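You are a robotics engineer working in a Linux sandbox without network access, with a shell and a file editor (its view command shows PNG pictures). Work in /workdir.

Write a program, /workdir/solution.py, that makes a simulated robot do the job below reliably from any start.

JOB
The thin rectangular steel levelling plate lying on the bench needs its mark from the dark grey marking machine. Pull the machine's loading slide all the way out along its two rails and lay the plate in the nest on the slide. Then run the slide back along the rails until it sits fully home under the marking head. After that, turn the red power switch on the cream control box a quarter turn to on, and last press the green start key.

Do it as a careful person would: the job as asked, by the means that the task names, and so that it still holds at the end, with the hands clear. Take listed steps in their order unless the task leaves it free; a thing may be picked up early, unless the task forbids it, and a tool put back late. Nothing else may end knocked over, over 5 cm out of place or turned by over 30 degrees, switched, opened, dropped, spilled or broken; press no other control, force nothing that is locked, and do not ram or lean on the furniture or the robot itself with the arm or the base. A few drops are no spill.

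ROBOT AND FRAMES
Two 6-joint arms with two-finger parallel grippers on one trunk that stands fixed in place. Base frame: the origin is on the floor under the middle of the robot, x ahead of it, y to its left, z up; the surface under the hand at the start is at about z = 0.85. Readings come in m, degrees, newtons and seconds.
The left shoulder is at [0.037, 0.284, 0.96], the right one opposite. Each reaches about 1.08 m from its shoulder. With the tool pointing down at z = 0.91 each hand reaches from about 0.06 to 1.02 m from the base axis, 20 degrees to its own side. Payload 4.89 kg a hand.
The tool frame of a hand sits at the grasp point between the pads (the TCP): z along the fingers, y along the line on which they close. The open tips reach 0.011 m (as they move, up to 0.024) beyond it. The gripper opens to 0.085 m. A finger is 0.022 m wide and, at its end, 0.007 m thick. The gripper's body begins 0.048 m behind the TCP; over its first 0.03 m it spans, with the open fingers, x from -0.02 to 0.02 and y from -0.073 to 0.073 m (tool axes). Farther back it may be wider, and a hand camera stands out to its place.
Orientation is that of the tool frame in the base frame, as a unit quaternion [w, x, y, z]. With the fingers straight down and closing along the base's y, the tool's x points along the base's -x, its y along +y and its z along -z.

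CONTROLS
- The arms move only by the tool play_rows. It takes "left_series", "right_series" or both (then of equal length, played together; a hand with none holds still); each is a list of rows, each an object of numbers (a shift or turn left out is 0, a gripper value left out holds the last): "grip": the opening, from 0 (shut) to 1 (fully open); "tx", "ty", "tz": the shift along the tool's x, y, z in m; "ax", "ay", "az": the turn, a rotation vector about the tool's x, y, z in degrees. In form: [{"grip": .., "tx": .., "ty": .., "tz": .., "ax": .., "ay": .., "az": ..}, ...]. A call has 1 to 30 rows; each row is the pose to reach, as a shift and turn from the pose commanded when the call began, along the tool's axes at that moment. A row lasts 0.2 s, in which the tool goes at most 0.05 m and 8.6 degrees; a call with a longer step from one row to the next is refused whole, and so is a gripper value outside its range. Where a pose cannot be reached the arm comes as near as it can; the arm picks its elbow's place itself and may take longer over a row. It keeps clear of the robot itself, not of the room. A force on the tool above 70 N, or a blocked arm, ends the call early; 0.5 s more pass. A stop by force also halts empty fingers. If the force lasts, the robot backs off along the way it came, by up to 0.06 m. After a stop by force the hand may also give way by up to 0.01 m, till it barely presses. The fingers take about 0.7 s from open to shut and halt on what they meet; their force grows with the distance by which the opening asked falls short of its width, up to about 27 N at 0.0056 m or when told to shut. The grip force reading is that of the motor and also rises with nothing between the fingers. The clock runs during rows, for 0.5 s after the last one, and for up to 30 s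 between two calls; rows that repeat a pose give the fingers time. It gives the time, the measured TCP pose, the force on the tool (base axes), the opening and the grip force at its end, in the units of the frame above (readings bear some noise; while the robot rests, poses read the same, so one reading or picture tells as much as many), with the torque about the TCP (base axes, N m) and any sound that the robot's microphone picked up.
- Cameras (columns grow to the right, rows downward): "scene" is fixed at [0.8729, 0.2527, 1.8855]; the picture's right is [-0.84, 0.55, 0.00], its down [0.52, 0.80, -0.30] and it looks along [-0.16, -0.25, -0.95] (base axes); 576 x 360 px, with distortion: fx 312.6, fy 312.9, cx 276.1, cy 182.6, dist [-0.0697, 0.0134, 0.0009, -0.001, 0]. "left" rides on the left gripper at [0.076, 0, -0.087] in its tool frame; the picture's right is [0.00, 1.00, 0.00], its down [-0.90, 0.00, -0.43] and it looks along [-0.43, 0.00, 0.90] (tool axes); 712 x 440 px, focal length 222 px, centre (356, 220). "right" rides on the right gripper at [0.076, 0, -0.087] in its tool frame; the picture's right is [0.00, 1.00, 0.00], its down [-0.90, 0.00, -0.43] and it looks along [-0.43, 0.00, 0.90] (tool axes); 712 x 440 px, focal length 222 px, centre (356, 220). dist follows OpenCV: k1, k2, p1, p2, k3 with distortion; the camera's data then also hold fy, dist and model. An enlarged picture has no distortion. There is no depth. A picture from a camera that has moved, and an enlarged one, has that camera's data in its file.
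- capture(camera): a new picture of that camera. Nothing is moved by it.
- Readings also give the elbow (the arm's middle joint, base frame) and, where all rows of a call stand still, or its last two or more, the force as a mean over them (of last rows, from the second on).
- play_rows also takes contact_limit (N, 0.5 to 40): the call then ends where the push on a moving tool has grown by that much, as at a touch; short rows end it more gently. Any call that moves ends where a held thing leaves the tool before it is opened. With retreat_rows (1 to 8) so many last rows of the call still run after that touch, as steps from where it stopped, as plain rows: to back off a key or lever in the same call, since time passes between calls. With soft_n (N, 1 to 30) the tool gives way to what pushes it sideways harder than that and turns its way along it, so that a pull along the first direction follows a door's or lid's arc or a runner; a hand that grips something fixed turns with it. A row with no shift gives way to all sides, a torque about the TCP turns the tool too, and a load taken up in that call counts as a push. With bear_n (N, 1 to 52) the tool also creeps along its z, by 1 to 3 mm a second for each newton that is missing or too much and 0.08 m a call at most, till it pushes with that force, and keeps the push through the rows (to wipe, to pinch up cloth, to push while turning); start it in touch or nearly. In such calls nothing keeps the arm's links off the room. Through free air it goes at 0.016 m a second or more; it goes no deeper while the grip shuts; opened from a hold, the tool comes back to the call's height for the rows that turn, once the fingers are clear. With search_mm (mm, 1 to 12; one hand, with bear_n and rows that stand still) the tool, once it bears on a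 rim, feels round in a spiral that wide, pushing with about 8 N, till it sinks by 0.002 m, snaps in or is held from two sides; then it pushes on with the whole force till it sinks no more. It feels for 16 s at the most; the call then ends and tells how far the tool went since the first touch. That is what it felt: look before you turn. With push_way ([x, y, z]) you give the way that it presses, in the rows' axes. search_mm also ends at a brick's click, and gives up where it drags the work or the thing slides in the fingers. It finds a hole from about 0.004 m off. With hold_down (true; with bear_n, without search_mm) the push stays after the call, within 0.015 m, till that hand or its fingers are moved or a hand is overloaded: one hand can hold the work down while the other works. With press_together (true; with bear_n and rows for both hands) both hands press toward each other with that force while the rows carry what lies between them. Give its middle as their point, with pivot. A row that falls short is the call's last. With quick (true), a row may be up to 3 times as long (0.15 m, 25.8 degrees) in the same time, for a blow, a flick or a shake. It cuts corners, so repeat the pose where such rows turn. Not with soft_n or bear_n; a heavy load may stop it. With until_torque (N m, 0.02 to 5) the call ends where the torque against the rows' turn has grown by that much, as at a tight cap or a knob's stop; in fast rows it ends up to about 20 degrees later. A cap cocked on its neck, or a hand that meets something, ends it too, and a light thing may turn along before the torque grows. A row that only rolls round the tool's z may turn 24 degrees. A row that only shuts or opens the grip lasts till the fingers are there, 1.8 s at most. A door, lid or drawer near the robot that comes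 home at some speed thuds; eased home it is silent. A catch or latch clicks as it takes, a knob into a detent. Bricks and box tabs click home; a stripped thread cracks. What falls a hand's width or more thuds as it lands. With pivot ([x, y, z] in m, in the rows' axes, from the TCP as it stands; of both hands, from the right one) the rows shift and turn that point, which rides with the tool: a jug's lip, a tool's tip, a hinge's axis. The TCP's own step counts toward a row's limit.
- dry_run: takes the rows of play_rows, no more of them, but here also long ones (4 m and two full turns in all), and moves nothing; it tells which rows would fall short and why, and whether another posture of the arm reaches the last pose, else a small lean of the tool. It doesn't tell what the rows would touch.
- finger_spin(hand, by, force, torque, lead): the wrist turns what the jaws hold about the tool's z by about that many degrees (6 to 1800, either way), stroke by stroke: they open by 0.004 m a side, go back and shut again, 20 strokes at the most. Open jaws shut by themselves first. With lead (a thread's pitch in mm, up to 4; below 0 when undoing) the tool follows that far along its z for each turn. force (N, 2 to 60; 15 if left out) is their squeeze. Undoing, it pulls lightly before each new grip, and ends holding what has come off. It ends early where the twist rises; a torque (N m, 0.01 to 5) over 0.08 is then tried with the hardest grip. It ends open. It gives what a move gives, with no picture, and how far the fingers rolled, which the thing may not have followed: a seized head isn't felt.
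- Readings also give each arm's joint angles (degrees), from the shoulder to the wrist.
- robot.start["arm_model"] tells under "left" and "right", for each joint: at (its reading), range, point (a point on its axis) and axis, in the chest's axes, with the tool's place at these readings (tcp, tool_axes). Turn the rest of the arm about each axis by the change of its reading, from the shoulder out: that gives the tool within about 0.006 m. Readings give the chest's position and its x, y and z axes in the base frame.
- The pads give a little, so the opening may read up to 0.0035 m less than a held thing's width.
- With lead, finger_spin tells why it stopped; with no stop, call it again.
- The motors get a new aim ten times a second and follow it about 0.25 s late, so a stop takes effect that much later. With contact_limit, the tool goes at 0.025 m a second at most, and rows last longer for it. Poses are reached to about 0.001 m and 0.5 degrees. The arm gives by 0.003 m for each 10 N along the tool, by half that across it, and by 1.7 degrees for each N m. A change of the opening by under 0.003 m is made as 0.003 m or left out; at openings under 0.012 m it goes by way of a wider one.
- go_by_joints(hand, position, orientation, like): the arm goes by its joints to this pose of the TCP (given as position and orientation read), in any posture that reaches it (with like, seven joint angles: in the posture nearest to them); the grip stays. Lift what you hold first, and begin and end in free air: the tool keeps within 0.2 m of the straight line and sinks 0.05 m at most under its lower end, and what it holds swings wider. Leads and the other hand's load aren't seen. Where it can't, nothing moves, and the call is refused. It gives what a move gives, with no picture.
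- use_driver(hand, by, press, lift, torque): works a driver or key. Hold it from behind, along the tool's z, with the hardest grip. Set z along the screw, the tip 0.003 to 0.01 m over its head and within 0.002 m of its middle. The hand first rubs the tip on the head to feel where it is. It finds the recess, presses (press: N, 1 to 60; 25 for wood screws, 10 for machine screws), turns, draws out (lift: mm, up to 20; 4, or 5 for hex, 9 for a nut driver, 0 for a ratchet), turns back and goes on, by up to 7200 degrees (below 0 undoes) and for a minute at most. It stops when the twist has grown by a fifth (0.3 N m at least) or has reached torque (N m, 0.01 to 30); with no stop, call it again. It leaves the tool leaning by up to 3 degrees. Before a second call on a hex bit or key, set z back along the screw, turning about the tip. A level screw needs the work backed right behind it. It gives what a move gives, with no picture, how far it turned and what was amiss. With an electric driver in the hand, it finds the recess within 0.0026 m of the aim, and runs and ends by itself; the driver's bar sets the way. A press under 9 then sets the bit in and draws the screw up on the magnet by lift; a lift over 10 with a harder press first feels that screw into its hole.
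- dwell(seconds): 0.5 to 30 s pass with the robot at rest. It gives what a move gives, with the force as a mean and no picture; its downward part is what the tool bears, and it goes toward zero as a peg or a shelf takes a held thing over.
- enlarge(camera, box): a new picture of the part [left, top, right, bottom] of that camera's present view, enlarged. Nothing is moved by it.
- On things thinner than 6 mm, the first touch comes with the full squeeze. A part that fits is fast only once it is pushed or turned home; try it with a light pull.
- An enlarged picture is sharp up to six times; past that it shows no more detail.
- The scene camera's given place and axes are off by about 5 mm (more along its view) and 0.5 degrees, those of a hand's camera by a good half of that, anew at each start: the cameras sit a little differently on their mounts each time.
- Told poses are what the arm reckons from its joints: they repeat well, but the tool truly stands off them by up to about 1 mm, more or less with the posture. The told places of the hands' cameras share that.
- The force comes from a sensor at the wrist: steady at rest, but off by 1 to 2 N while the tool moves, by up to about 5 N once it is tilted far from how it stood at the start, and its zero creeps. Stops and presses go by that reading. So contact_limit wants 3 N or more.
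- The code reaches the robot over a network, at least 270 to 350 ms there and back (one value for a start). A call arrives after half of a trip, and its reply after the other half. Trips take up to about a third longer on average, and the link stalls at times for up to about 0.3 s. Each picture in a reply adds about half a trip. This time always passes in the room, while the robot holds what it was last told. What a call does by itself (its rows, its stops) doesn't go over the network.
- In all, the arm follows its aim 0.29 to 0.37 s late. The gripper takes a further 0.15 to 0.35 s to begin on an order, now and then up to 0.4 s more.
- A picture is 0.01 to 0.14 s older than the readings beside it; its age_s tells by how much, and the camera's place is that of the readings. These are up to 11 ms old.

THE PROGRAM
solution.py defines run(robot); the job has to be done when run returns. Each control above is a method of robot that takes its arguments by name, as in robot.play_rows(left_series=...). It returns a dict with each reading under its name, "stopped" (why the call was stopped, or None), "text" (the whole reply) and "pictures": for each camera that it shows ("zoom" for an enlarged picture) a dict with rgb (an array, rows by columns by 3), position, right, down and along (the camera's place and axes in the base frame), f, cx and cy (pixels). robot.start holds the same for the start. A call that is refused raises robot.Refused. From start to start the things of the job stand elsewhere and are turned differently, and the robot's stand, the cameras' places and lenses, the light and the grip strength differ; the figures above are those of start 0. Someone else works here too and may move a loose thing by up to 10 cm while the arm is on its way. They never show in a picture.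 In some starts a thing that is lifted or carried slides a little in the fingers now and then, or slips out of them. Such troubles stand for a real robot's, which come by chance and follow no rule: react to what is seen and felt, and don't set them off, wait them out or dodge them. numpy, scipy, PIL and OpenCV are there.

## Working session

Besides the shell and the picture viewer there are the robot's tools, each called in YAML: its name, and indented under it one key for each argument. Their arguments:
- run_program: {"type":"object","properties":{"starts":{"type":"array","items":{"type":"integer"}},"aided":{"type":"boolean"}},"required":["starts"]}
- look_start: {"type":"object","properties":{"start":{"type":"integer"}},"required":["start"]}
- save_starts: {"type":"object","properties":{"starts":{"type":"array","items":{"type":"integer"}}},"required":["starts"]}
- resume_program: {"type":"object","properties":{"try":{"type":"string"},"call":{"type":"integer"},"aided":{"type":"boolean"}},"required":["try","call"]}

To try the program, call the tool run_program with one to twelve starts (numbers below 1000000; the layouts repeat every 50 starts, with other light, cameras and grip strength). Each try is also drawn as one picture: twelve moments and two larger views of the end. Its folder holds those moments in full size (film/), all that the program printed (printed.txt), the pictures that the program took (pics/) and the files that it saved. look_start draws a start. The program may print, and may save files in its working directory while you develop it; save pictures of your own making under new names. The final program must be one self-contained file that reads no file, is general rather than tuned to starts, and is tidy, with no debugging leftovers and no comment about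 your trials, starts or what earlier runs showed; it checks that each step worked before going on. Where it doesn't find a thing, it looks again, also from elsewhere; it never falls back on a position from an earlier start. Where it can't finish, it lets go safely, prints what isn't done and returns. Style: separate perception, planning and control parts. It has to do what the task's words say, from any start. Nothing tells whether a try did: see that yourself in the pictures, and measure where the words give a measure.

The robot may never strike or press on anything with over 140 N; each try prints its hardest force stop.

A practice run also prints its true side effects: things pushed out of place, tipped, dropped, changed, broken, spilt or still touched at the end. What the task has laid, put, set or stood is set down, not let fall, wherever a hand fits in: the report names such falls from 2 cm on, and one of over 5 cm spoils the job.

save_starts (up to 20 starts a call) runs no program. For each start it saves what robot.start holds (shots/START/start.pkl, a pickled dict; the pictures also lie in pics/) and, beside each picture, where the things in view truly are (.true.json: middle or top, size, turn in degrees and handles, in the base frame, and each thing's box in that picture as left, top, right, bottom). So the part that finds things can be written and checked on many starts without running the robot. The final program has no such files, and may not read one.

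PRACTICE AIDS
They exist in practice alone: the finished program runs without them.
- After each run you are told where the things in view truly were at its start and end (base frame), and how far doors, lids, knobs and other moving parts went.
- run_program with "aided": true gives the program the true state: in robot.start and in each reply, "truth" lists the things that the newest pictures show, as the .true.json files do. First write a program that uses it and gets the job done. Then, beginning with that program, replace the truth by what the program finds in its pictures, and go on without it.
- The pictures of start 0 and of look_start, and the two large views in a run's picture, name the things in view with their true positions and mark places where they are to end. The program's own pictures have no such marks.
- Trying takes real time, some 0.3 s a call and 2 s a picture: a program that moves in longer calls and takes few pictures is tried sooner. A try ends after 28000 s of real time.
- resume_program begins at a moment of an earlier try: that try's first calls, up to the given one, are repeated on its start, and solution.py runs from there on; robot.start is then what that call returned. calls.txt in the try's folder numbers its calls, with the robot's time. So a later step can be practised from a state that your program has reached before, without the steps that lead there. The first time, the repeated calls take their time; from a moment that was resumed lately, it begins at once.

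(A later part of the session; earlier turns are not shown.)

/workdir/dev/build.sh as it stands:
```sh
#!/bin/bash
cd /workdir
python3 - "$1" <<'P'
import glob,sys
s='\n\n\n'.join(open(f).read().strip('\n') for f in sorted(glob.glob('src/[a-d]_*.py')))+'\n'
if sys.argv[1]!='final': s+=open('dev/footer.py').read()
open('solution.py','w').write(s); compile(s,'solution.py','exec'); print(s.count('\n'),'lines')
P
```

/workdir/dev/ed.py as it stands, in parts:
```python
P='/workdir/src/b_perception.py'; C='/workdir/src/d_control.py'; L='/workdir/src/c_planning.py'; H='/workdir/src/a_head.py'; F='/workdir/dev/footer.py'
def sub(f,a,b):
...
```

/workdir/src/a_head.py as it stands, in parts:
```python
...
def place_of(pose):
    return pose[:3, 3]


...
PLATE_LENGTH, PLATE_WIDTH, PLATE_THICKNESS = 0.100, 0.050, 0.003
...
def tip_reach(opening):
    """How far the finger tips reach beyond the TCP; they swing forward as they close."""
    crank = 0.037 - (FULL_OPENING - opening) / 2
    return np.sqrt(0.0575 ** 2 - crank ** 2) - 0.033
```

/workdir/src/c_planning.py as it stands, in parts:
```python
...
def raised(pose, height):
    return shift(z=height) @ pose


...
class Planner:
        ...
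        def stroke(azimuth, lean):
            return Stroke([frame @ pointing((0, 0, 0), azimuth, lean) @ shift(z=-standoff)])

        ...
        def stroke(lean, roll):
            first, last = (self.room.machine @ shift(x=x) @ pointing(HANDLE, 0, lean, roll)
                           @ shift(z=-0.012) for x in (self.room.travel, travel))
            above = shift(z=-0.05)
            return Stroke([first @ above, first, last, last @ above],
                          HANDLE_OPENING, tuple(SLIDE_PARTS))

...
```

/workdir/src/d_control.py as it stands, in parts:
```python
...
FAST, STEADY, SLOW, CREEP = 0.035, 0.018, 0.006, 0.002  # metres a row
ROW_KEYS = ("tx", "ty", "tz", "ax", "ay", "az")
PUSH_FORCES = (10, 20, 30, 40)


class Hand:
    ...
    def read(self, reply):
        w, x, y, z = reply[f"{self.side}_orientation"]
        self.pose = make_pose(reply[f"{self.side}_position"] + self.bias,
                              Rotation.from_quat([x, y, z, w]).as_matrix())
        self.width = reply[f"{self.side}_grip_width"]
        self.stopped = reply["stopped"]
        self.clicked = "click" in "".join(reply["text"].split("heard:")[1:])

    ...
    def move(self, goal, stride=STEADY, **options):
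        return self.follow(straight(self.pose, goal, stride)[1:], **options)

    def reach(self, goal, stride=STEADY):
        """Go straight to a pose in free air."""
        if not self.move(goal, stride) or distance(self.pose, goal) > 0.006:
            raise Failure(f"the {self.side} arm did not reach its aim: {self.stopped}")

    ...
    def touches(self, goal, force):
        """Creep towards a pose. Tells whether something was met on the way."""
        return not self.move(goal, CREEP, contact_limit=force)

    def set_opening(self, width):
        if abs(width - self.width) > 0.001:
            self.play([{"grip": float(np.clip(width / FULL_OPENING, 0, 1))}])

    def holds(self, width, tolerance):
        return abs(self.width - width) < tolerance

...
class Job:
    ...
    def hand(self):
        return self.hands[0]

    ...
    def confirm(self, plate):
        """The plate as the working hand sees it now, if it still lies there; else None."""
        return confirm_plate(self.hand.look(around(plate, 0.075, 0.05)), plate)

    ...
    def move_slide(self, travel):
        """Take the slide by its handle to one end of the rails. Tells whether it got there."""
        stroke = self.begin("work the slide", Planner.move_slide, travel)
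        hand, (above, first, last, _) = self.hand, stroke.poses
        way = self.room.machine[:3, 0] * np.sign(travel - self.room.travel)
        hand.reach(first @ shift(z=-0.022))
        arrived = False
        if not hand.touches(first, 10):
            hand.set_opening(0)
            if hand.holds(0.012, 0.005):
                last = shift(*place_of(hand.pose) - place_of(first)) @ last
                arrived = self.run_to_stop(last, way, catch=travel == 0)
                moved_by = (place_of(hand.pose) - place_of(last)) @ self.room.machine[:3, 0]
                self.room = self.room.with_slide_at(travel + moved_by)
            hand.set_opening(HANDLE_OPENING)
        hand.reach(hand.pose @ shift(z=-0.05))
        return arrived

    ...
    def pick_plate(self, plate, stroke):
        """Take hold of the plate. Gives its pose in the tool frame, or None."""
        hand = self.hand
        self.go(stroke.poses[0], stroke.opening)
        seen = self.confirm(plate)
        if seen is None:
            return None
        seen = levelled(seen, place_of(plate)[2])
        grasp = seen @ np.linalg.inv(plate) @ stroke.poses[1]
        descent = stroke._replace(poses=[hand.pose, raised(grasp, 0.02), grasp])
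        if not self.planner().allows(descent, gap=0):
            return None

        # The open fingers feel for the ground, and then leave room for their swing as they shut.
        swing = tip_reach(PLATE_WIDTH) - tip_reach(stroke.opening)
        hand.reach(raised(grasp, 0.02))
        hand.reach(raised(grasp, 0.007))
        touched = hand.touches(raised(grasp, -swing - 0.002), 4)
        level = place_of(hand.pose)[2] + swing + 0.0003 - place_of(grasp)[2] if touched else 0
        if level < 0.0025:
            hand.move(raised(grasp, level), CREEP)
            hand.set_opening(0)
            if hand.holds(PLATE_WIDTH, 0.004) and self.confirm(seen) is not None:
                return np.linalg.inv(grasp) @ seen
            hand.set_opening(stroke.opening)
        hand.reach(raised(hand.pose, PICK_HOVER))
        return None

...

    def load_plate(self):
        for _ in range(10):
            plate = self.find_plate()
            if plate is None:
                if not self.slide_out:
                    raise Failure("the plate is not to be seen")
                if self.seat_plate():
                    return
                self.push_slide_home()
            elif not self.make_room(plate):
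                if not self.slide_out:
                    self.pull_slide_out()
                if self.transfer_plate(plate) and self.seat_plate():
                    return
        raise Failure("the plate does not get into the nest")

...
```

```bash
cd /workdir/dev; cat ed.py; python3 - <<'P'
from ed import *
import ed
f='/workdir/src/d_control.py'
s=open(f).read()
a=s.index("        # The open fingers feel for the ground, and then leave room")
b=s.index("            hand.set_opening(0)\n            if hand.holds(PLATE_WIDTH, 0.004) and self.confirm(seen)")
s=s[:a]+'''        # The open fingers feel for the bench, twice if the touch comes early. Their tips swing
        # forward as they shut, and must end up pressing on the bench to catch the thin edge.
        swing = tip_reach(PLATE_WIDTH) - tip_reach(stroke.opening)
        hand.reach(raised(grasp, 0.02))
        hand.reach(raised(grasp, 0.007))
        for _ in range(2):
            hand.touches(raised(grasp, -swing - 0.004), 4)
            ground = place_of(hand.pose)[2] + swing - place_of(grasp)[2]
            if ground < 0.0012:
                break
        if ground < 0.0025:
            hand.move(raised(grasp, ground - TIP_PRESS), CREEP)
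'''+s[b:]
s=s.replace('''PUSH_FORCES = (10, 20, 30, 40)
''','''PUSH_FORCES = (10, 20, 30, 40)
TIP_PRESS = 0.002  # the arm gives by this much under a push of about 5 N
''')
s=s.replace('''    def load_plate(self):
        for _ in range(10):''','''    def load_plate(self):
        for _ in range(16):''')
open(f,'w').write(s)
P
cd ..; dev/build.sh; grep -n "def pick_plate" -A36 src/d_control.py
```

```text
P='/workdir/src/b_perception.py'; C='/workdir/src/d_control.py'; L='/workdir/src/c_planning.py'; H='/workdir/src/a_head.py'; F='/workdir/dev/footer.py'
def sub(f,a,b):
    s=open(f).read(); assert s.count(a)==1,(f,a,s.count(a)); open(f,'w').write(s.replace(a,b))
def cut(f,a,b,new):
    s=open(f).read(); assert s.count(a)==1,(a,s.count(a)); i=s.index(a); j=s.index(b,i+1); open(f,'w').write(s[:i]+new+s[j:])
1588 lines
361:    def pick_plate(self, plate, stroke):
362-        """Take hold of the plate. Gives its pose in the tool frame, or None."""
363-        hand = self.hand
364-        self.go(stroke.poses[0], stroke.opening)
365-        seen = self.confirm(plate)
366-        if seen is None:
367-            return None
368-        seen = levelled(seen, place_of(plate)[2])
369-        grasp = seen @ np.linalg.inv(plate) @ stroke.poses[1]
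370-        descent = stroke._replace(poses=[hand.pose, raised(grasp, 0.02), grasp])
371-        if not self.planner().allows(descent, gap=0):
372-            return None
373-
374-        # The open fingers feel for the bench, twice if the touch comes early. Their tips swing
375-        # forward as they shut, and must end up pressing on the bench to catch the thin edge.
376-        swing = tip_reach(PLATE_WIDTH) - tip_reach(stroke.opening)
377-        hand.reach(raised(grasp, 0.02))
378-        hand.reach(raised(grasp, 0.007))
379-        for _ in range(2):
380-            hand.touches(raised(grasp, -swing - 0.004), 4)
381-            ground = place_of(hand.pose)[2] + swing - place_of(grasp)[2]
382-            if ground < 0.0012:
383-                break
384-        if ground < 0.0025:
385-            hand.move(raised(grasp, ground - TIP_PRESS), CREEP)
386-            hand.set_opening(0)
387-            if hand.holds(PLATE_WIDTH, 0.004) and self.confirm(seen) is not None:
388-                return np.linalg.inv(grasp) @ seen
389-            hand.set_opening(stroke.opening)
390-        hand.reach(raised(hand.pose, PICK_HOVER))
391-        return None
392-
393-    def carry_plate(self, hold):
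394-        """Bring the held plate over the nest. Tells whether it is still held."""
395-        hand, way = self.hand, self.planner().carry(hold)
396-        if way is None:
397-            raise Failure("no free way for the plate")
```

run_program:
  starts: [67,6,58,52,101,103,105,109,110,111,113,115]
  aided: true

```text
start 67: the program ran to its end; ended at 183 s after 84 calls; force stops 0; side effects: none; picture: runs/023_start67/film.png
truly, at the start (base frame, m): dot-peen marker loading slide middle [0.871, -0.065, 0.894], slid to 0.0 (shut 0.0, open 0.17); one hundred by fifty millimetre levelling plate middle [0.571, 0.087, 0.851], turned 146.0 degrees; dot-peen marker marking nest top [0.877, -0.071, 0.9], turned -135.0 degrees; dot-peen marker power switch middle [0.684, -0.146, 0.916], turned to 0.0 degrees (shut 0.0, open 90.0); dot-peen marker start key middle [0.589, -0.25, 0.92], slid to -0.0 (shut 0.0, open 0.005); dot-peen marker text dial middle [0.634, -0.196, 0.916], turned to -0.0 degrees (shut 0.0, open 90.0)
truly, at the end (base frame, m): dot-peen marker loading slide middle [0.871, -0.065, 0.894], slid to 0.0 (shut 0.0, open 0.17); one hundred by fifty millimetre levelling plate middle [0.875, -0.069, 0.903], turned -135.0 degrees; dot-peen marker power switch middle [0.684, -0.146, 0.916], turned to 90.0 degrees (shut 0.0, open 90.0); dot-peen marker start key middle [0.589, -0.25, 0.92], slid to -0.0 (shut 0.0, open 0.005); dot-peen marker text dial middle [0.634, -0.196, 0.916], turned to -0.0 degrees (shut 0.0, open 90.0)
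truly, parts that move: dot-peen marker loading slide slides from 0 (shut) to 170 (open) mm: 0 at the start, 0 to 170 on the way, 0 at the end; dot-peen marker power switch turns from 0 (shut) to 90 (open) degrees: 0 at the start, 0 to 90 on the way, 90 at the end; dot-peen marker start key slides from 0 (shut) to 5 (open) mm: -0 at the start, -0 to 4.1 on the way, -0 at the end; dot-peen marker text dial turns from 0 (shut) to 90 (open) degrees: -0 at the start, -0 to -0 on the way, -0 at the end; caps drawer slides from 0 (shut) to 464 (open) mm: 0 at the start, 0 to 0 on the way, 0 at the end; bushes drawer slides from 0 (shut) to 464 (open) mm: 0 at the start, 0 to 0 on the way, 0 at the end; dot-peen marker stylus slides from 0 (shut) to 47 (open) mm: 0 at the start, 0 to 45.6 on the way, 0.3 at the end
calibrate find_plate pull_slide_out pick_plate carry_plate lay_plate seat_plate push_slide_home read_panel read_panel
The plate is loaded, the power is on and the start key has been pressed.

start 6: the program ran to its end; ended at 175 s after 83 calls; force stops 0; side effects: none; picture: runs/023_start6/film.png
truly, at the start (base frame, m): dot-peen marker loading slide middle [0.906, -0.029, 0.894], slid to 0.0 (shut 0.0, open 0.17); one hundred by fifty millimetre levelling plate middle [0.895, 0.441, 0.851], turned -35.0 degrees; dot-peen marker marking nest top [0.912, -0.035, 0.9], turned -135.0 degrees; dot-peen marker power switch middle [0.719, -0.111, 0.916], turned to 0.0 degrees (shut 0.0, open 90.0); dot-peen marker start key middle [0.624, -0.214, 0.92], slid to -0.0 (shut 0.0, open 0.005); dot-peen marker text dial middle [0.669, -0.16, 0.916], turned to -0.0 degrees (shut 0.0, open 90.0); dot-peen marker stylus middle [0.912, -0.035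, 1.046], slid to 0.0 (shut 0.0, open 0.047); mushroomed electrode middle [0.936, 0.52, 0.88], turned -135.0 degrees
truly, at the end (base frame, m): dot-peen marker loading slide middle [0.906, -0.029, 0.894], slid to 0.0 (shut 0.0, open 0.17); one hundred by fifty millimetre levelling plate middle [0.91, -0.034, 0.903], turned -135.0 degrees; dot-peen marker marking nest top [0.912, -0.035, 0.9], turned -135.0 degrees; dot-peen marker power switch middle [0.719, -0.111, 0.916], turned to 90.0 degrees (shut 0.0, open 90.0); dot-peen marker start key middle [0.624, -0.214, 0.92], slid to -0.0 (shut 0.0, open 0.005)
truly, parts that move: dot-peen marker loading slide slides from 0 (shut) to 170 (open) mm: 0 at the start, 0 to 170 on the way, 0 at the end; dot-peen marker power switch turns from 0 (shut) to 90 (open) degrees: 0 at the start, 0 to 90 on the way, 90 at the end; dot-peen marker start key slides from 0 (shut) to 5 (open) mm: -0 at the start, -0 to 4.4 on the way, -0 at the end; dot-peen marker text dial turns from 0 (shut) to 90 (open) degrees: -0 at the start, -0 to -0 on the way, -0 at the end; dot-peen marker stylus slides from 0 (shut) to 47 (open) mm: 0 at the start, 0 to 45.6 on the way, 45.6 at the end; caps drawer slides from 0 (shut) to 464 (open) mm: 0 at the start, 0 to 0 on the way, 0 at the end; bushes drawer slides from 0 (shut) to 464 (open) mm: 0 at the start, 0 to 0 on the way, 0 at the end; tip dresser dressing head slides from 0 (shut) to 112 (open) mm: -0 at the start, -0 to -0 on the way, -0 at the end
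calibrate find_plate pull_slide_out pick_plate carry_plate lay_plate seat_plate push_slide_home read_panel read_panel
The plate is loaded, the power is on and the start key has been pressed.

start 58: the program ran to its end; ended at 252 s after 123 calls; force stops 0; side effects: none; picture: runs/023_start58/film.png
truly, at the start (base frame, m): dot-peen marker loading slide middle [1.011, 0.02, 0.894], slid to 0.0 (shut 0.0, open 0.17); one hundred by fifty millimetre levelling plate middle [0.65, 0.307, 0.851], turned -140.0 degrees; dot-peen marker marking nest top [1.02, 0.02, 0.9], turned -90.0 degrees; dot-peen marker power switch middle [0.937, -0.17, 0.916], turned to 0.0 degrees (shut 0.0, open 90.0); dot-peen marker start key middle [0.943, -0.31, 0.92], slid to -0.0 (shut 0.0, open 0.005)
truly, at the end (base frame, m): dot-peen marker loading slide middle [1.011, 0.02, 0.894], slid to 0.0 (shut 0.0, open 0.17); one hundred by fifty millimetre levelling plate middle [1.018, 0.02, 0.903], turned -90.0 degrees; dot-peen marker power switch middle [0.937, -0.17, 0.916], turned to 90.0 degrees (shut 0.0, open 90.0); dot-peen marker start key middle [0.943, -0.31, 0.92], slid to -0.0 (shut 0.0, open 0.005)
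truly, parts that move: dot-peen marker loading slide slides from 0 (shut) to 170 (open) mm: 0 at the start, 0 to 170 on the way, 0 at the end; dot-peen marker power switch turns from 0 (shut) to 90 (open) degrees: 0 at the start, 0 to 90 on the way, 90 at the end; dot-peen marker start key slides from 0 (shut) to 5 (open) mm: -0 at the start, -0 to 4.1 on the way, -0 at the end; tip dresser feed lever turns from 0 (shut) to 75 (open) degrees: -0 at the start, -0 to -0 on the way, -0 at the end; dot-peen marker stylus slides from 0 (shut) to 47 (open) mm: 0 at the start, 0 to 45.6 on the way, 45.6 at the end; dot-peen marker text dial turns from 0 (shut) to 90 (open) degrees: -0 at the start, -0 to -0 on the way, -0 at the end; caps drawer slides from 0 (shut) to 464 (open) mm: 0 at the start, 0 to 0 on the way, 0 at the end; bushes drawer slides from 0 (shut) to 464 (open) mm: 0 at the start, 0 to 0 on the way, 0 at the end
calibrate find_plate pull_slide_out pick_plate carry_plate find_plate pick_plate carry_plate find_plate pick_plate carry_plate lay_plate seat_plate push_slide_home read_panel calibrate read_panel
The plate is loaded, the power is on and the start key has been pressed.

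start 52: the program ran to its end; ended at 188 s after 99 calls; force stops 0; side effects: none; picture: runs/023_start52/film.png
truly, at the start (base frame, m): dot-peen marker loading slide middle [0.871, -0.065, 0.894], slid to 0.0 (shut 0.0, open 0.17); one hundred by fifty millimetre levelling plate middle [0.544, 0.123, 0.851], turned 19.0 degrees; dot-peen marker marking nest top [0.877, -0.071, 0.9], turned -135.0 degrees; dot-peen marker power switch middle [0.684, -0.146, 0.916], turned to 0.0 degrees (shut 0.0, open 90.0); dot-peen marker start key middle [0.589, -0.25, 0.92], slid to -0.0 (shut 0.0, open 0.005); dot-peen marker text dial middle [0.634, -0.196, 0.916], turned to -0.0 degrees (shut 0.0, open 90.0); dot-peen marker stylus middle [0.877, -0.071, 1.046], slid to 0.0 (shut 0.0, open 0.047)
truly, at the end (base frame, m): dot-peen marker loading slide middle [0.871, -0.065, 0.894], slid to 0.0 (shut 0.0, open 0.17); one hundred by fifty millimetre levelling plate middle [0.875, -0.069, 0.903], turned 45.0 degrees; dot-peen marker marking nest top [0.877, -0.071, 0.9], turned -135.0 degrees; dot-peen marker power switch middle [0.684, -0.146, 0.916], turned to 90.0 degrees (shut 0.0, open 90.0); dot-peen marker start key middle [0.589, -0.25, 0.92], slid to -0.0 (shut 0.0, open 0.005); dot-peen marker text dial middle [0.634, -0.196, 0.916], turned to -0.0 degrees (shut 0.0, open 90.0)
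truly, parts that move: dot-peen marker loading slide slides from 0 (shut) to 170 (open) mm: 0 at the start, 0 to 170 on the way, 0 at the end; dot-peen marker power switch turns from 0 (shut) to 90 (open) degrees: 0 at the start, 0 to 90 on the way, 90 at the end; dot-peen marker start key slides from 0 (shut) to 5 (open) mm: -0 at the start, -0 to 4.4 on the way, -0 at the end; dot-peen marker text dial turns from 0 (shut) to 90 (open) degrees: -0 at the start, -0 to -0 on the way, -0 at the end; dot-peen marker stylus slides from 0 (shut) to 47 (open) mm: 0 at the start, 0 to 45.6 on the way, 0.3 at the end; caps drawer slides from 0 (shut) to 464 (open) mm: 0 at the start, 0 to 0 on the way, 0 at the end; bushes drawer slides from 0 (shut) to 464 (open) mm: 0 at the start, 0 to 0 on the way, 0 at the end
calibrate find_plate pull_slide_out pick_plate carry_plate find_plate pick_plate carry_plate lay_plate seat_plate push_slide_home read_panel read_panel
The plate is loaded, the power is on and the start key has been pressed.

start 101: the program ran to its end; ended at 211 s after 107 calls; force stops 0; side effects: none; picture: runs/023_start101/film.png
truly, at the start (base frame, m): dot-peen marker loading slide middle [0.906, -0.1, 0.894], slid to 0.0 (shut 0.0, open 0.17); one hundred by fifty millimetre levelling plate middle [0.734, 0.02, 0.851], turned -1.0 degrees; dot-peen marker marking nest top [0.912, -0.106, 0.9], turned -135.0 degrees; dot-peen marker power switch middle [0.719, -0.182, 0.916], turned to 0.0 degrees (shut 0.0, open 90.0); dot-peen marker start key middle [0.624, -0.285, 0.92], slid to -0.0 (shut 0.0, open 0.005); dot-peen marker text dial middle [0.669, -0.231, 0.916], turned to -0.0 degrees (shut 0.0, open 90.0)
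truly, at the end (base frame, m): dot-peen marker loading slide middle [0.906, -0.1, 0.894], slid to 0.0 (shut 0.0, open 0.17); one hundred by fifty millimetre levelling plate middle [0.91, -0.104, 0.903], turned 45.0 degrees; dot-peen marker marking nest top [0.912, -0.106, 0.9], turned -135.0 degrees; dot-peen marker power switch middle [0.719, -0.182, 0.916], turned to 90.0 degrees (shut 0.0, open 90.0); dot-peen marker start key middle [0.624, -0.285, 0.92], slid to -0.0 (shut 0.0, open 0.005); dot-peen marker text dial middle [0.669, -0.231, 0.916], turned to -0.0 degrees (shut 0.0, open 90.0)
truly, parts that move: dot-peen marker loading slide slides from 0 (shut) to 170 (open) mm: 0 at the start, 0 to 170 on the way, 0 at the end; dot-peen marker power switch turns from 0 (shut) to 90 (open) degrees: 0 at the start, 0 to 90 on the way, 90 at the end; dot-peen marker start key slides from 0 (shut) to 5 (open) mm: -0 at the start, -0 to 4.5 on the way, -0 at the end; dot-peen marker text dial turns from 0 (shut) to 90 (open) degrees: -0 at the start, -0 to -0 on the way, -0 at the end; caps drawer slides from 0 (shut) to 464 (open) mm: 0 at the start, 0 to 0 on the way, 0 at the end; dot-peen marker stylus slides from 0 (shut) to 47 (open) mm: 0 at the start, 0 to 45.6 on the way, 0.3 at the end; bushes drawer slides from 0 (shut) to 464 (open) mm: 0 at the start, 0 to 0 on the way, 0 at the end
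calibrate find_plate slide_plate find_plate pull_slide_out pick_plate carry_plate find_plate pick_plate carry_plate lay_plate seat_plate push_slide_home read_panel read_panel
The plate is loaded, the power is on and the start key has been pressed.

start 103: the program ran to its end; ended at 176 s after 84 calls; force stops 0; side effects: none; picture: runs/023_start103/film.png
truly, at the start (base frame, m): dot-peen marker loading slide middle [0.906, -0.1, 0.894], slid to 0.0 (shut 0.0, open 0.17); one hundred by fifty millimetre levelling plate middle [0.671, 0.042, 0.851], turned -122.0 degrees; dot-peen marker marking nest top [0.912, -0.106, 0.9], turned -135.0 degrees; dot-peen marker power switch middle [0.719, -0.182, 0.916], turned to 0.0 degrees (shut 0.0, open 90.0); dot-peen marker start key middle [0.624, -0.285, 0.92], slid to -0.0 (shut 0.0, open 0.005); dot-peen marker text dial middle [0.669, -0.231, 0.916], turned to -0.0 degrees (shut 0.0, open 90.0); dot-peen marker stylus middle [0.912, -0.106, 1.046], slid to 0.0 (shut 0.0, open 0.047)
truly, at the end (base frame, m): dot-peen marker loading slide middle [0.906, -0.1, 0.894], slid to 0.0 (shut 0.0, open 0.17); one hundred by fifty millimetre levelling plate middle [0.91, -0.104, 0.903], turned -135.0 degrees; dot-peen marker marking nest top [0.912, -0.106, 0.9], turned -135.0 degrees; dot-peen marker power switch middle [0.719, -0.182, 0.916], turned to 90.0 degrees (shut 0.0, open 90.0); dot-peen marker start key middle [0.624, -0.285, 0.92], slid to -0.0 (shut 0.0, open 0.005); dot-peen marker text dial middle [0.669, -0.231, 0.916], turned to -0.0 degrees (shut 0.0, open 90.0)
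truly, parts that move: dot-peen marker loading slide slides from 0 (shut) to 170 (open) mm: 0 at the start, 0 to 170 on the way, 0 at the end; dot-peen marker power switch turns from 0 (shut) to 90 (open) degrees: 0 at the start, 0 to 90 on the way, 90 at the end; dot-peen marker start key slides from 0 (shut) to 5 (open) mm: -0 at the start, -0 to 4.3 on the way, -0 at the end; dot-peen marker text dial turns from 0 (shut) to 90 (open) degrees: -0 at the start, -0 to -0 on the way, -0 at the end; dot-peen marker stylus slides from 0 (shut) to 47 (open) mm: 0 at the start, 0 to 45.6 on the way, 0.3 at the end; caps drawer slides from 0 (shut) to 464 (open) mm: 0 at the start, 0 to 0 on the way, 0 at the end; bushes drawer slides from 0 (shut) to 464 (open) mm: 0 at the start, 0 to 0 on the way, 0 at the end
calibrate find_plate pull_slide_out pick_plate carry_plate lay_plate seat_plate push_slide_home read_panel read_panel
The plate is loaded, the power is on and the start key has been pressed.

start 105: the program ran to its end; ended at 143 s after 66 calls; force stops 0; side effects: none; picture: runs/023_start105/film.png
truly, at the start (base frame, m): dot-peen marker loading slide middle [0.871, -0.065, 0.894], slid to 0.0 (shut 0.0, open 0.17); one hundred by fifty millimetre levelling plate middle [0.553, -0.03, 0.851], turned -19.0 degrees; dot-peen marker marking nest top [0.877, -0.071, 0.9], turned -135.0 degrees; dot-peen marker power switch middle [0.684, -0.146, 0.916], turned to 0.0 degrees (shut 0.0, open 90.0); dot-peen marker start key middle [0.589, -0.25, 0.92], slid to -0.0 (shut 0.0, open 0.005); dot-peen marker text dial middle [0.634, -0.196, 0.916], turned to -0.0 degrees (shut 0.0, open 90.0); dot-peen marker stylus middle [0.877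, -0.071, 1.046], slid to 0.0 (shut 0.0, open 0.047); mushroomed electrode middle [0.828, 0.291, 0.88], turned -135.0 degrees
truly, at the end (base frame, m): dot-peen marker loading slide middle [0.871, -0.065, 0.894], slid to -0.0 (shut 0.0, open 0.17); one hundred by fifty millimetre levelling plate middle [0.874, -0.068, 0.903], turned 45.0 degrees; dot-peen marker marking nest top [0.877, -0.071, 0.9], turned -135.0 degrees; dot-peen marker power switch middle [0.684, -0.146, 0.916], turned to 0.0 degrees (shut 0.0, open 90.0); dot-peen marker start key middle [0.589, -0.25, 0.92], slid to -0.0 (shut 0.0, open 0.005); dot-peen marker text dial middle [0.634, -0.196, 0.916], turned to -0.0 degrees (shut 0.0, open 90.0)
truly, parts that move: dot-peen marker loading slide slides from 0 (shut) to 170 (open) mm: 0 at the start, 0 to 170 on the way, -0 at the end; dot-peen marker power switch turns from 0 (shut) to 90 (open) degrees: 0 at the start, 0 to 0 on the way, 0 at the end; dot-peen marker start key slides from 0 (shut) to 5 (open) mm: -0 at the start, -0 to -0 on the way, -0 at the end; dot-peen marker text dial turns from 0 (shut) to 90 (open) degrees: -0 at the start, -0 to -0 on the way, -0 at the end; dot-peen marker stylus slides from 0 (shut) to 47 (open) mm: 0 at the start, 0 to 0 on the way, 0 at the end; caps drawer slides from 0 (shut) to 464 (open) mm: 0 at the start, 0 to 0 on the way, 0 at the end; bushes drawer slides from 0 (shut) to 464 (open) mm: 0 at the start, 0 to 0 on the way, 0 at the end
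calibrate find_plate pull_slide_out pick_plate carry_plate lay_plate seat_plate push_slide_home read_panel
Stopped, because neither arm has room to turn the switch.
Not done: turn the power switch on; press the start key; draw the hands back

start 109: the program ran to its end; ended at 202 s after 94 calls; force stops 0; side effects: none; picture: runs/023_start109/film.png
truly, at the start (base frame, m): dot-peen marker loading slide middle [0.871, -0.065, 0.894], slid to 0.0 (shut 0.0, open 0.17); one hundred by fifty millimetre levelling plate middle [1.086, 0.395, 0.851], turned -37.0 degrees; dot-peen marker marking nest top [0.877, -0.071, 0.9], turned -135.0 degrees; dot-peen marker power switch middle [0.684, -0.146, 0.916], turned to 0.0 degrees (shut 0.0, open 90.0); dot-peen marker start key middle [0.589, -0.25, 0.92], slid to -0.0 (shut 0.0, open 0.005); dot-peen marker text dial middle [0.634, -0.196, 0.916], turned to -0.0 degrees (shut 0.0, open 90.0); dot-peen marker stylus middle [0.877, -0.071, 1.046], slid to 0.0 (shut 0.0, open 0.047)
truly, at the end (base frame, m): dot-peen marker loading slide middle [0.871, -0.065, 0.894], slid to 0.0 (shut 0.0, open 0.17); one hundred by fifty millimetre levelling plate middle [0.875, -0.069, 0.903], turned -134.0 degrees; dot-peen marker marking nest top [0.877, -0.071, 0.9], turned -135.0 degrees; dot-peen marker power switch middle [0.684, -0.146, 0.916], turned to 90.0 degrees (shut 0.0, open 90.0); dot-peen marker start key middle [0.589, -0.25, 0.92], slid to -0.0 (shut 0.0, open 0.005); dot-peen marker text dial middle [0.634, -0.196, 0.916], turned to -0.0 degrees (shut 0.0, open 90.0)
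truly, parts that move: dot-peen marker loading slide slides from 0 (shut) to 170 (open) mm: 0 at the start, 0 to 170 on the way, 0 at the end; dot-peen marker power switch turns from 0 (shut) to 90 (open) degrees: 0 at the start, 0 to 90 on the way, 90 at the end; dot-peen marker start key slides from 0 (shut) to 5 (open) mm: -0 at the start, -0 to 4.3 on the way, -0 at the end; dot-peen marker text dial turns from 0 (shut) to 90 (open) degrees: -0 at the start, -0 to -0 on the way, -0 at the end; dot-peen marker stylus slides from 0 (shut) to 47 (open) mm: 0 at the start, 0 to 45.6 on the way, 0.3 at the end; caps drawer slides from 0 (shut) to 464 (open) mm: 0 at the start, 0 to 0 on the way, 0 at the end; bushes drawer slides from 0 (shut) to 464 (open) mm: 0 at the start, 0 to 0 on the way, 0 at the end; tip dresser power switch turns from 0 (shut) to 90 (open) degrees: 0 at the start, 0 to 0 on the way, 0 at the end
calibrate find_plate slide_plate find_plate pull_slide_out pick_plate carry_plate lay_plate seat_plate push_slide_home read_panel read_panel
The plate is loaded, the power is on and the start key has been pressed.

start 110: the program ran to its end; ended at 183 s after 83 calls; force stops 0; side effects: none; picture: runs/023_start110/film.png
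truly, at the start (base frame, m): dot-peen marker loading slide middle [0.906, -0.1, 0.894], slid to 0.0 (shut 0.0, open 0.17); one hundred by fifty millimetre levelling plate middle [0.902, 0.334, 0.851], turned -18.0 degrees; dot-peen marker marking nest top [0.912, -0.106, 0.9], turned -135.0 degrees; dot-peen marker power switch middle [0.719, -0.182, 0.916], turned to 0.0 degrees (shut 0.0, open 90.0); dot-peen marker start key middle [0.624, -0.285, 0.92], slid to -0.0 (shut 0.0, open 0.005); dot-peen marker text dial middle [0.669, -0.231, 0.916], turned to -0.0 degrees (shut 0.0, open 90.0); dot-peen marker stylus middle [0.912, -0.106, 1.046], slid to 0.0 (shut 0.0, open 0.047); mushroomed electrode middle [0.971, 0.363, 0.88], turned -135.0 degrees
truly, at the end (base frame, m): dot-peen marker loading slide middle [0.906, -0.1, 0.894], slid to 0.0 (shut 0.0, open 0.17); one hundred by fifty millimetre levelling plate middle [0.911, -0.104, 0.903], turned 45.0 degrees; dot-peen marker power switch middle [0.719, -0.182, 0.916], turned to 90.0 degrees (shut 0.0, open 90.0); dot-peen marker start key middle [0.624, -0.285, 0.92], slid to -0.0 (shut 0.0, open 0.005); dot-peen marker text dial middle [0.669, -0.231, 0.916], turned to -0.0 degrees (shut 0.0, open 90.0)
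truly, parts that move: dot-peen marker loading slide slides from 0 (shut) to 170 (open) mm: 0 at the start, 0 to 170 on the way, 0 at the end; dot-peen marker power switch turns from 0 (shut) to 90 (open) degrees: 0 at the start, 0 to 90 on the way, 90 at the end; dot-peen marker start key slides from 0 (shut) to 5 (open) mm: -0 at the start, -0 to 4.5 on the way, -0 at the end; dot-peen marker text dial turns from 0 (shut) to 90 (open) degrees: -0 at the start, -0 to -0 on the way, -0 at the end; dot-peen marker stylus slides from 0 (shut) to 47 (open) mm: 0 at the start, 0 to 45.6 on the way, 0.3 at the end; caps drawer slides from 0 (shut) to 464 (open) mm: 0 at the start, 0 to 0 on the way, 0 at the end; bushes drawer slides from 0 (shut) to 464 (open) mm: 0 at the start, 0 to 0 on the way, 0 at the end; tip dresser dressing head slides from 0 (shut) to 112 (open) mm: -0 at the start, -0 to -0 on the way, -0 at the end
calibrate find_plate pull_slide_out pick_plate carry_plate lay_plate seat_plate push_slide_home read_panel read_panel
The plate is loaded, the power is on and the start key has been pressed.

start 111: the program ran to its end; ended at 189 s after 94 calls; force stops 0; side effects: none; picture: runs/023_start111/film.png
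truly, at the start (base frame, m): dot-peen marker loading slide middle [0.871, -0.065, 0.894], slid to 0.0 (shut 0.0, open 0.17); one hundred by fifty millimetre levelling plate middle [0.969, 0.459, 0.851], turned -151.0 degrees; dot-peen marker power switch middle [0.684, -0.146, 0.916], turned to 0.0 degrees (shut 0.0, open 90.0); dot-peen marker start key middle [0.589, -0.25, 0.92], slid to -0.0 (shut 0.0, open 0.005); dot-peen marker text dial middle [0.634, -0.196, 0.916], turned to -0.0 degrees (shut 0.0, open 90.0); dot-peen marker stylus middle [0.877, -0.071, 1.046], slid to 0.0 (shut 0.0, open 0.047)
truly, at the end (base frame, m): dot-peen marker loading slide middle [0.871, -0.065, 0.894], slid to 0.0 (shut 0.0, open 0.17); one hundred by fifty millimetre levelling plate middle [0.875, -0.069, 0.903], turned -135.0 degrees; dot-peen marker power switch middle [0.684, -0.146, 0.916], turned to 90.0 degrees (shut 0.0, open 90.0); dot-peen marker start key middle [0.589, -0.25, 0.92], slid to -0.0 (shut 0.0, open 0.005); dot-peen marker text dial middle [0.634, -0.196, 0.916], turned to -0.0 degrees (shut 0.0, open 90.0)
truly, parts that move: dot-peen marker loading slide slides from 0 (shut) to 170 (open) mm: 0 at the start, 0 to 170 on the way, 0 at the end; dot-peen marker power switch turns from 0 (shut) to 90 (open) degrees: 0 at the start, 0 to 90 on the way, 90 at the end; dot-peen marker start key slides from 0 (shut) to 5 (open) mm: -0 at the start, -0 to 4.5 on the way, -0 at the end; dot-peen marker text dial turns from 0 (shut) to 90 (open) degrees: -0 at the start, -0 to -0 on the way, -0 at the end; dot-peen marker stylus slides from 0 (shut) to 47 (open) mm: 0 at the start, 0 to 45.6 on the way, 0.3 at the end; caps drawer slides from 0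 (shut) to 464 (open) mm: 0 at the start, 0 to 0 on the way, 0 at the end; bushes drawer slides from 0 (shut) to 464 (open) mm: 0 at the start, 0 to 0 on the way, 0 at the end; tip dresser power switch turns from 0 (shut) to 90 (open) degrees: 0 at the start, 0 to 0 on the way, 0 at the end
calibrate find_plate slide_plate find_plate pull_slide_out pick_plate carry_plate lay_plate seat_plate push_slide_home read_panel read_panel
The plate is loaded, the power is on and the start key has been pressed.

start 113: the program ran to its end; ended at 170 s after 83 calls; force stops 0; side effects: none; picture: runs/023_start113/film.png
truly, at the start (base frame, m): dot-peen marker loading slide middle [0.871, 0.006, 0.894], slid to 0.0 (shut 0.0, open 0.17); one hundred by fifty millimetre levelling plate middle [0.733, 0.325, 0.851], turned -91.0 degrees; dot-peen marker marking nest top [0.877, 0.0, 0.9], turned -135.0 degrees; dot-peen marker power switch middle [0.684, -0.076, 0.916], turned to 0.0 degrees (shut 0.0, open 90.0); dot-peen marker start key middle [0.589, -0.179, 0.92], slid to -0.0 (shut 0.0, open 0.005); dot-peen marker text dial middle [0.634, -0.125, 0.916], turned to -0.0 degrees (shut 0.0, open 90.0); dot-peen marker stylus middle [0.877, 0.0, 1.046], slid to 0.0 (shut 0.0, open 0.047)
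truly, at the end (base frame, m): dot-peen marker loading slide middle [0.871, 0.006, 0.894], slid to 0.0 (shut 0.0, open 0.17); one hundred by fifty millimetre levelling plate middle [0.875, 0.001, 0.903], turned -135.0 degrees; dot-peen marker marking nest top [0.877, 0.0, 0.9], turned -135.0 degrees; dot-peen marker power switch middle [0.684, -0.076, 0.916], turned to 90.0 degrees (shut 0.0, open 90.0); dot-peen marker start key middle [0.589, -0.179, 0.92], slid to -0.0 (shut 0.0, open 0.005)
truly, parts that move: dot-peen marker loading slide slides from 0 (shut) to 170 (open) mm: 0 at the start, 0 to 170 on the way, 0 at the end; dot-peen marker power switch turns from 0 (shut) to 90 (open) degrees: 0 at the start, 0 to 90 on the way, 90 at the end; dot-peen marker start key slides from 0 (shut) to 5 (open) mm: -0 at the start, -0 to 4.4 on the way, -0 at the end; dot-peen marker text dial turns from 0 (shut) to 90 (open) degrees: -0 at the start, -0 to -0 on the way, -0 at the end; dot-peen marker stylus slides from 0 (shut) to 47 (open) mm: 0 at the start, 0 to 45.6 on the way, 45.6 at the end; caps drawer slides from 0 (shut) to 464 (open) mm: 0 at the start, 0 to 0 on the way, 0 at the end; bushes drawer slides from 0 (shut) to 464 (open) mm: 0 at the start, 0 to 0 on the way, 0 at the end
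calibrate find_plate pull_slide_out pick_plate carry_plate lay_plate seat_plate push_slide_home read_panel read_panel
The plate is loaded, the power is on and the start key has been pressed.

start 115: the program ran to its end; ended at 203 s after 101 calls; force stops 0; side effects: none; picture: runs/023_start115/film.png
truly, at the start (base frame, m): dot-peen marker loading slide middle [0.871, -0.065, 0.894], slid to 0.0 (shut 0.0, open 0.17); one hundred by fifty millimetre levelling plate middle [0.855, 0.442, 0.851], turned 128.0 degrees; dot-peen marker marking nest top [0.877, -0.071, 0.9], turned -135.0 degrees; dot-peen marker power switch middle [0.684, -0.146, 0.916], turned to 0.0 degrees (shut 0.0, open 90.0); dot-peen marker start key middle [0.589, -0.25, 0.92], slid to -0.0 (shut 0.0, open 0.005); dot-peen marker text dial middle [0.634, -0.196, 0.916], turned to -0.0 degrees (shut 0.0, open 90.0); dot-peen marker stylus middle [0.877, -0.071, 1.046], slid to 0.0 (shut 0.0, open 0.047)
truly, at the end (base frame, m): dot-peen marker loading slide middle [0.871, -0.065, 0.894], slid to 0.0 (shut 0.0, open 0.17); one hundred by fifty millimetre levelling plate middle [0.875, -0.069, 0.903], turned 45.0 degrees; dot-peen marker marking nest top [0.877, -0.071, 0.9], turned -135.0 degrees; dot-peen marker power switch middle [0.684, -0.146, 0.916], turned to 90.0 degrees (shut 0.0, open 90.0); dot-peen marker start key middle [0.589, -0.25, 0.92], slid to -0.0 (shut 0.0, open 0.005); dot-peen marker text dial middle [0.634, -0.196, 0.916], turned to -0.0 degrees (shut 0.0, open 90.0)
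truly, parts that move: dot-peen marker loading slide slides from 0 (shut) to 170 (open) mm: 0 at the start, 0 to 170 on the way, 0 at the end; dot-peen marker power switch turns from 0 (shut) to 90 (open) degrees: 0 at the start, 0 to 90 on the way, 90 at the end; dot-peen marker start key slides from 0 (shut) to 5 (open) mm: -0 at the start, -0 to 4.3 on the way, -0 at the end; dot-peen marker text dial turns from 0 (shut) to 90 (open) degrees: -0 at the start, -0 to -0 on the way, -0 at the end; dot-peen marker stylus slides from 0 (shut) to 47 (open) mm: 0 at the start, 0 to 45.6 on the way, 0.3 at the end; caps drawer slides from 0 (shut) to 464 (open) mm: 0 at the start, 0 to 0 on the way, 0 at the end; bushes drawer slides from 0 (shut) to 464 (open) mm: 0 at the start, 0 to 0 on the way, 0 at the end; tip dresser dressing head slides from 0 (shut) to 112 (open) mm: -0 at the start, -0 to -0 on the way, -0 at the end
calibrate find_plate pull_slide_out pick_plate carry_plate find_plate pick_plate carry_plate lay_plate seat_plate push_slide_home read_panel read_panel
The plate is loaded, the power is on and the start key has been pressed.
```

```bash
cd /workdir; tail -32 runs/023_start105/trace.txt | cut -c1-230; grep -h "locate_panel\|switch_angle" runs/023_start*/trace.txt | cut -c1-150; ls runs/023_start105/pics | tail -6
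```

```text
        [55] 115.8 l 9r {'contact_limit': 10} [83.2 -0.1 60.2][89.9 -0.2 28. ] w0.0116 F[-3.8, 0.1, -0.1] T[0.03, 0.3, -0.07] ['heard: click'] stopped in row 9 (left hand): the force on the tool changed by as much as was asked; th
      run_to_stop -> True
      [56] 117.5 l 1r  [83.3 -1.1 61.3][90.3  0.2 28.6] w0.0241 F[0.0, 0.3, -0.1] T[-0.06, -0.04, 0.0]  
      [57] 119.1 l 3r  [107.3  -1.4 105.2][90.3  0.2 28.7] w0.0241 F[0.0, -0.2, -0.7] T[-0.02, -0.06, 0.01]  
    move_slide -> True
    >check_slide t=119.1
      [58] 124.0 l 19r  [114.6   0.1 188.5][ 0.1 40.   0.1] w0.0241 F[0.1, 0.0, -0.7] T[-0.05, -0.05, 0.02]  
      [59] 126.2 l 1r  [114.5   0.2 188.3][ 0.2 40.   0.2] w0.0853 F[0.1, -0.1, -0.7] T[-0.05, -0.05, 0.02]  
      [60] enlarge left TRUE plate [0.874, -0.068, 0.903] yaw 45.0 tilt 4 slide -0.0
      locate_nest -> [ 0.4 -0.1 51.7][-0.1  0.  -0. ] W[876.  -69.2 901.7] h135.1 cpu 0.1
        nest support [0.78, 0.63, 0.39, 0.23, 0.39]
    check_slide -> ([ 0.4 -0.1 51.7][-0.1  0.  -0. ] W[876.  -69.2 901.7] h135.1, view)
  push_slide_home -> ([ 0.4 -0.1 51.7][-0.1  0.  -0. ] W[876.  -69.2 901.7] h135.1, view)
  nest_is_loaded -> True cpu 0.0
>switch_on t=126.2
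  >read_panel t=126.2
    [61] 129.6 l 9r  [134.1 259.5 133.2][-0.1 44.7 -0.5] w0.0853 F[0.7, -0.1, -0.2] T[-0.01, 0.07, -0.04]  
    [62] enlarge left TRUE plate [0.874, -0.068, 0.903] yaw 45.0 tilt 4 slide -0.0
    locate_panel -> [ 70.9 189.9  66.4][-0. -0. -0.] W[ 692.1 -154.4  916.4] h135.2 cpu 0.0
    locate_key -> [ 12.  140.6   5. ] cpu 0.0
    [63] enlarge left TRUE plate [0.874, -0.068, 0.903] yaw 45.0 tilt 4 slide -0.0
    switch_angle -> -44.2457 cpu 0.0
    display_is_lit -> False cpu 0.0
  read_panel -> ([ 70.9 189.9  66.4][-0. -0. -0.] W[ 692.1 -154.4  916.4] h135.2, -44.2457, [ 12.  140.6   5. ], False)
Stopped, because neither arm has room to turn the switch.
Not done: turn the power switch on; press the start key; draw the hands back
>let_go t=129.6
  >set_down t=129.6
  [64] 132.0 l 1r  [134.1 259.2 133.3][-0.1 44.7 -0.3] w0.0853 F[0.6, 0.2, 0.1] T[-0.01, 0.08, -0.02]  
  [65] 137.2 l 21r {'contact_limit': 15} [162.3 260.  161.7][-0.1 44.7 -0.3] w0.0853 F[0.9, -0.4, -0.3] T[0.03, 0.05, -0.03]  
>withdraw t=137.2
  [66] 142.7 l 22r  [640.4   1.2 366.9][44.8  0.2  0.3] w0.0853 F[0.1, -0.1, -0.4] T[0.05, 0.01, -0.03]  
    locate_panel -> [ 70.3 190.   65.2][-0.1 -0.   0. ] W[ 727.5 -189.4  915.2] h134.9 cpu 0.0
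    switch_angle -> -44.1990 cpu 0.0
    locate_panel -> [ 70.4 190.   64.9][-0. -0.  0.] W[ 727.3 -189.3  914.9] h135.0 cpu 0.0
    switch_angle -> 45.2674 cpu 0.0
    locate_panel -> [ 69.9 190.   66.1][-0.  0.  0.] W[ 727.4 -190.7  916.1] h134.8 cpu 0.0
    switch_angle -> -44.5970 cpu 0.0
    locate_panel -> [ 70.3 190.1  66.5][-0.1 -0.   0. ] W[ 727.1 -190.5  916.5] h134.8 cpu 0.0
    switch_angle -> 45.1523 cpu 0.0
    locate_panel -> [ 70.9 189.9  66.4][-0. -0. -0.] W[ 692.1 -154.4  916.4] h135.2 cpu 0.0
    switch_angle -> -44.2457 cpu 0.0
    locate_panel -> [ 70.9 190.4  66.3][-0.1 -0.  -0. ] W[ 691.7 -155.5  916.3] h135.0 cpu 0.0
    switch_angle -> -43.6774 cpu 0.0
    locate_panel -> [ 71.2 190.5  66.5][-0.1 -0.  -0. ] W[ 691.4 -155.4  916.5] h135.0 cpu 0.0
    switch_angle -> 45.3572 cpu 0.0
    locate_panel -> [ 70.3 189.8  66.9][-0. -0.  0.] W[ 728.3 -190.8  916.9] h135.0 cpu 0.0
    switch_angle -> -44.8594 cpu 0.0
    locate_panel -> [ 70.  189.9  66.8][-0.  0.  0.] W[ 728.4 -191.   916.8] h135.0 cpu 0.0
    switch_angle -> 45.0317 cpu 0.0
    locate_panel -> [ 72.2 190.3  67.9][-0. -0. -0.] W[ 692.2 -155.4  917.9] h135.0 cpu 0.0
    switch_angle -> -44.5719 cpu 0.0
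    locate_panel -> [ 72.1 190.2  67.7][-0. -0. -0.] W[ 692.2 -155.4  917.7] h135.0 cpu 0.0
    switch_angle -> 44.9447 cpu 0.0
    locate_panel -> [ 70.4 190.2  66.5][-0.1 -0.   0. ] W[693.1 -84.2 916.5] h134.8 cpu 0.0
    switch_angle -> -45.0937 cpu 0.0
    locate_panel -> [ 70.5 190.4  66.5][-0.1 -0.   0. ] W[692.9 -84.2 916.5] h134.8 cpu 0.0
    switch_angle -> 44.7765 cpu 0.0
    locate_panel -> [ 70.6 190.3  66. ][-0.1 -0.  -0. ] W[ 692.1 -154.2  916. ] h134.8 cpu 0.0
    switch_angle -> -43.2362 cpu 0.0
    locate_panel -> [ 70.3 190.2  65.8][-0.1 -0.  -0. ] W[ 692.3 -154.3  915.8] h134.8 cpu 0.0
    switch_angle -> 45.4256 cpu 0.0
    locate_panel -> [ 69.8 190.5  66. ][-0.1 -0.  -0. ] W[ 692.2 -154.7  916. ] h134.8 cpu 0.0
    switch_angle -> -43.6393 cpu 0.0
    locate_panel -> [ 69.9 190.3  66.1][-0.1 -0.  -0. ] W[ 692.3 -154.5  916.1] h134.8 cpu 0.0
    switch_angle -> 44.5440 cpu 0.0
    locate_panel -> [ 69.  189.2  66.7][0. 0. 0.] W[ 949.9 -169.6  916.7] h179.8 cpu 0.0
    switch_angle -> -44.1761 cpu 0.0
    locate_panel -> [ 68.8 189.2  66.8][0. 0. 0.] W[ 950.1 -169.6  916.8] h179.8 cpu 0.0
    switch_angle -> 43.9895 cpu 0.0
    locate_panel -> [ 70.7 190.   65.5][-0. -0. -0.] W[ 727.1 -118.7  915.5] h135.1 cpu 0.0
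    switch_angle -> -44.1067 cpu 0.0
    locate_panel -> [ 70.3 189.9  65.7][-0. -0. -0.] W[ 727.4 -118.9  915.7] h135.1 cpu 0.0
    switch_angle -> 45.0002 cpu 0.0
    locate_panel -> [ 69.9 190.1  66.3][-0. -0.  0.] W[ 691.5 -156.7  916.3] h134.7 cpu 0.0
    switch_angle -> -44.2084 cpu 0.0
    locate_panel -> [ 69.6 190.1  66.3][-0. -0.  0.] W[ 691.7 -156.9  916.3] h134.7 cpu 0.0
    switch_angle -> 45.0330 cpu 0.0
079_zoom.json
079_zoom.png
081_zoom.json
081_zoom.png
082_zoom.json
082_zoom.png
```

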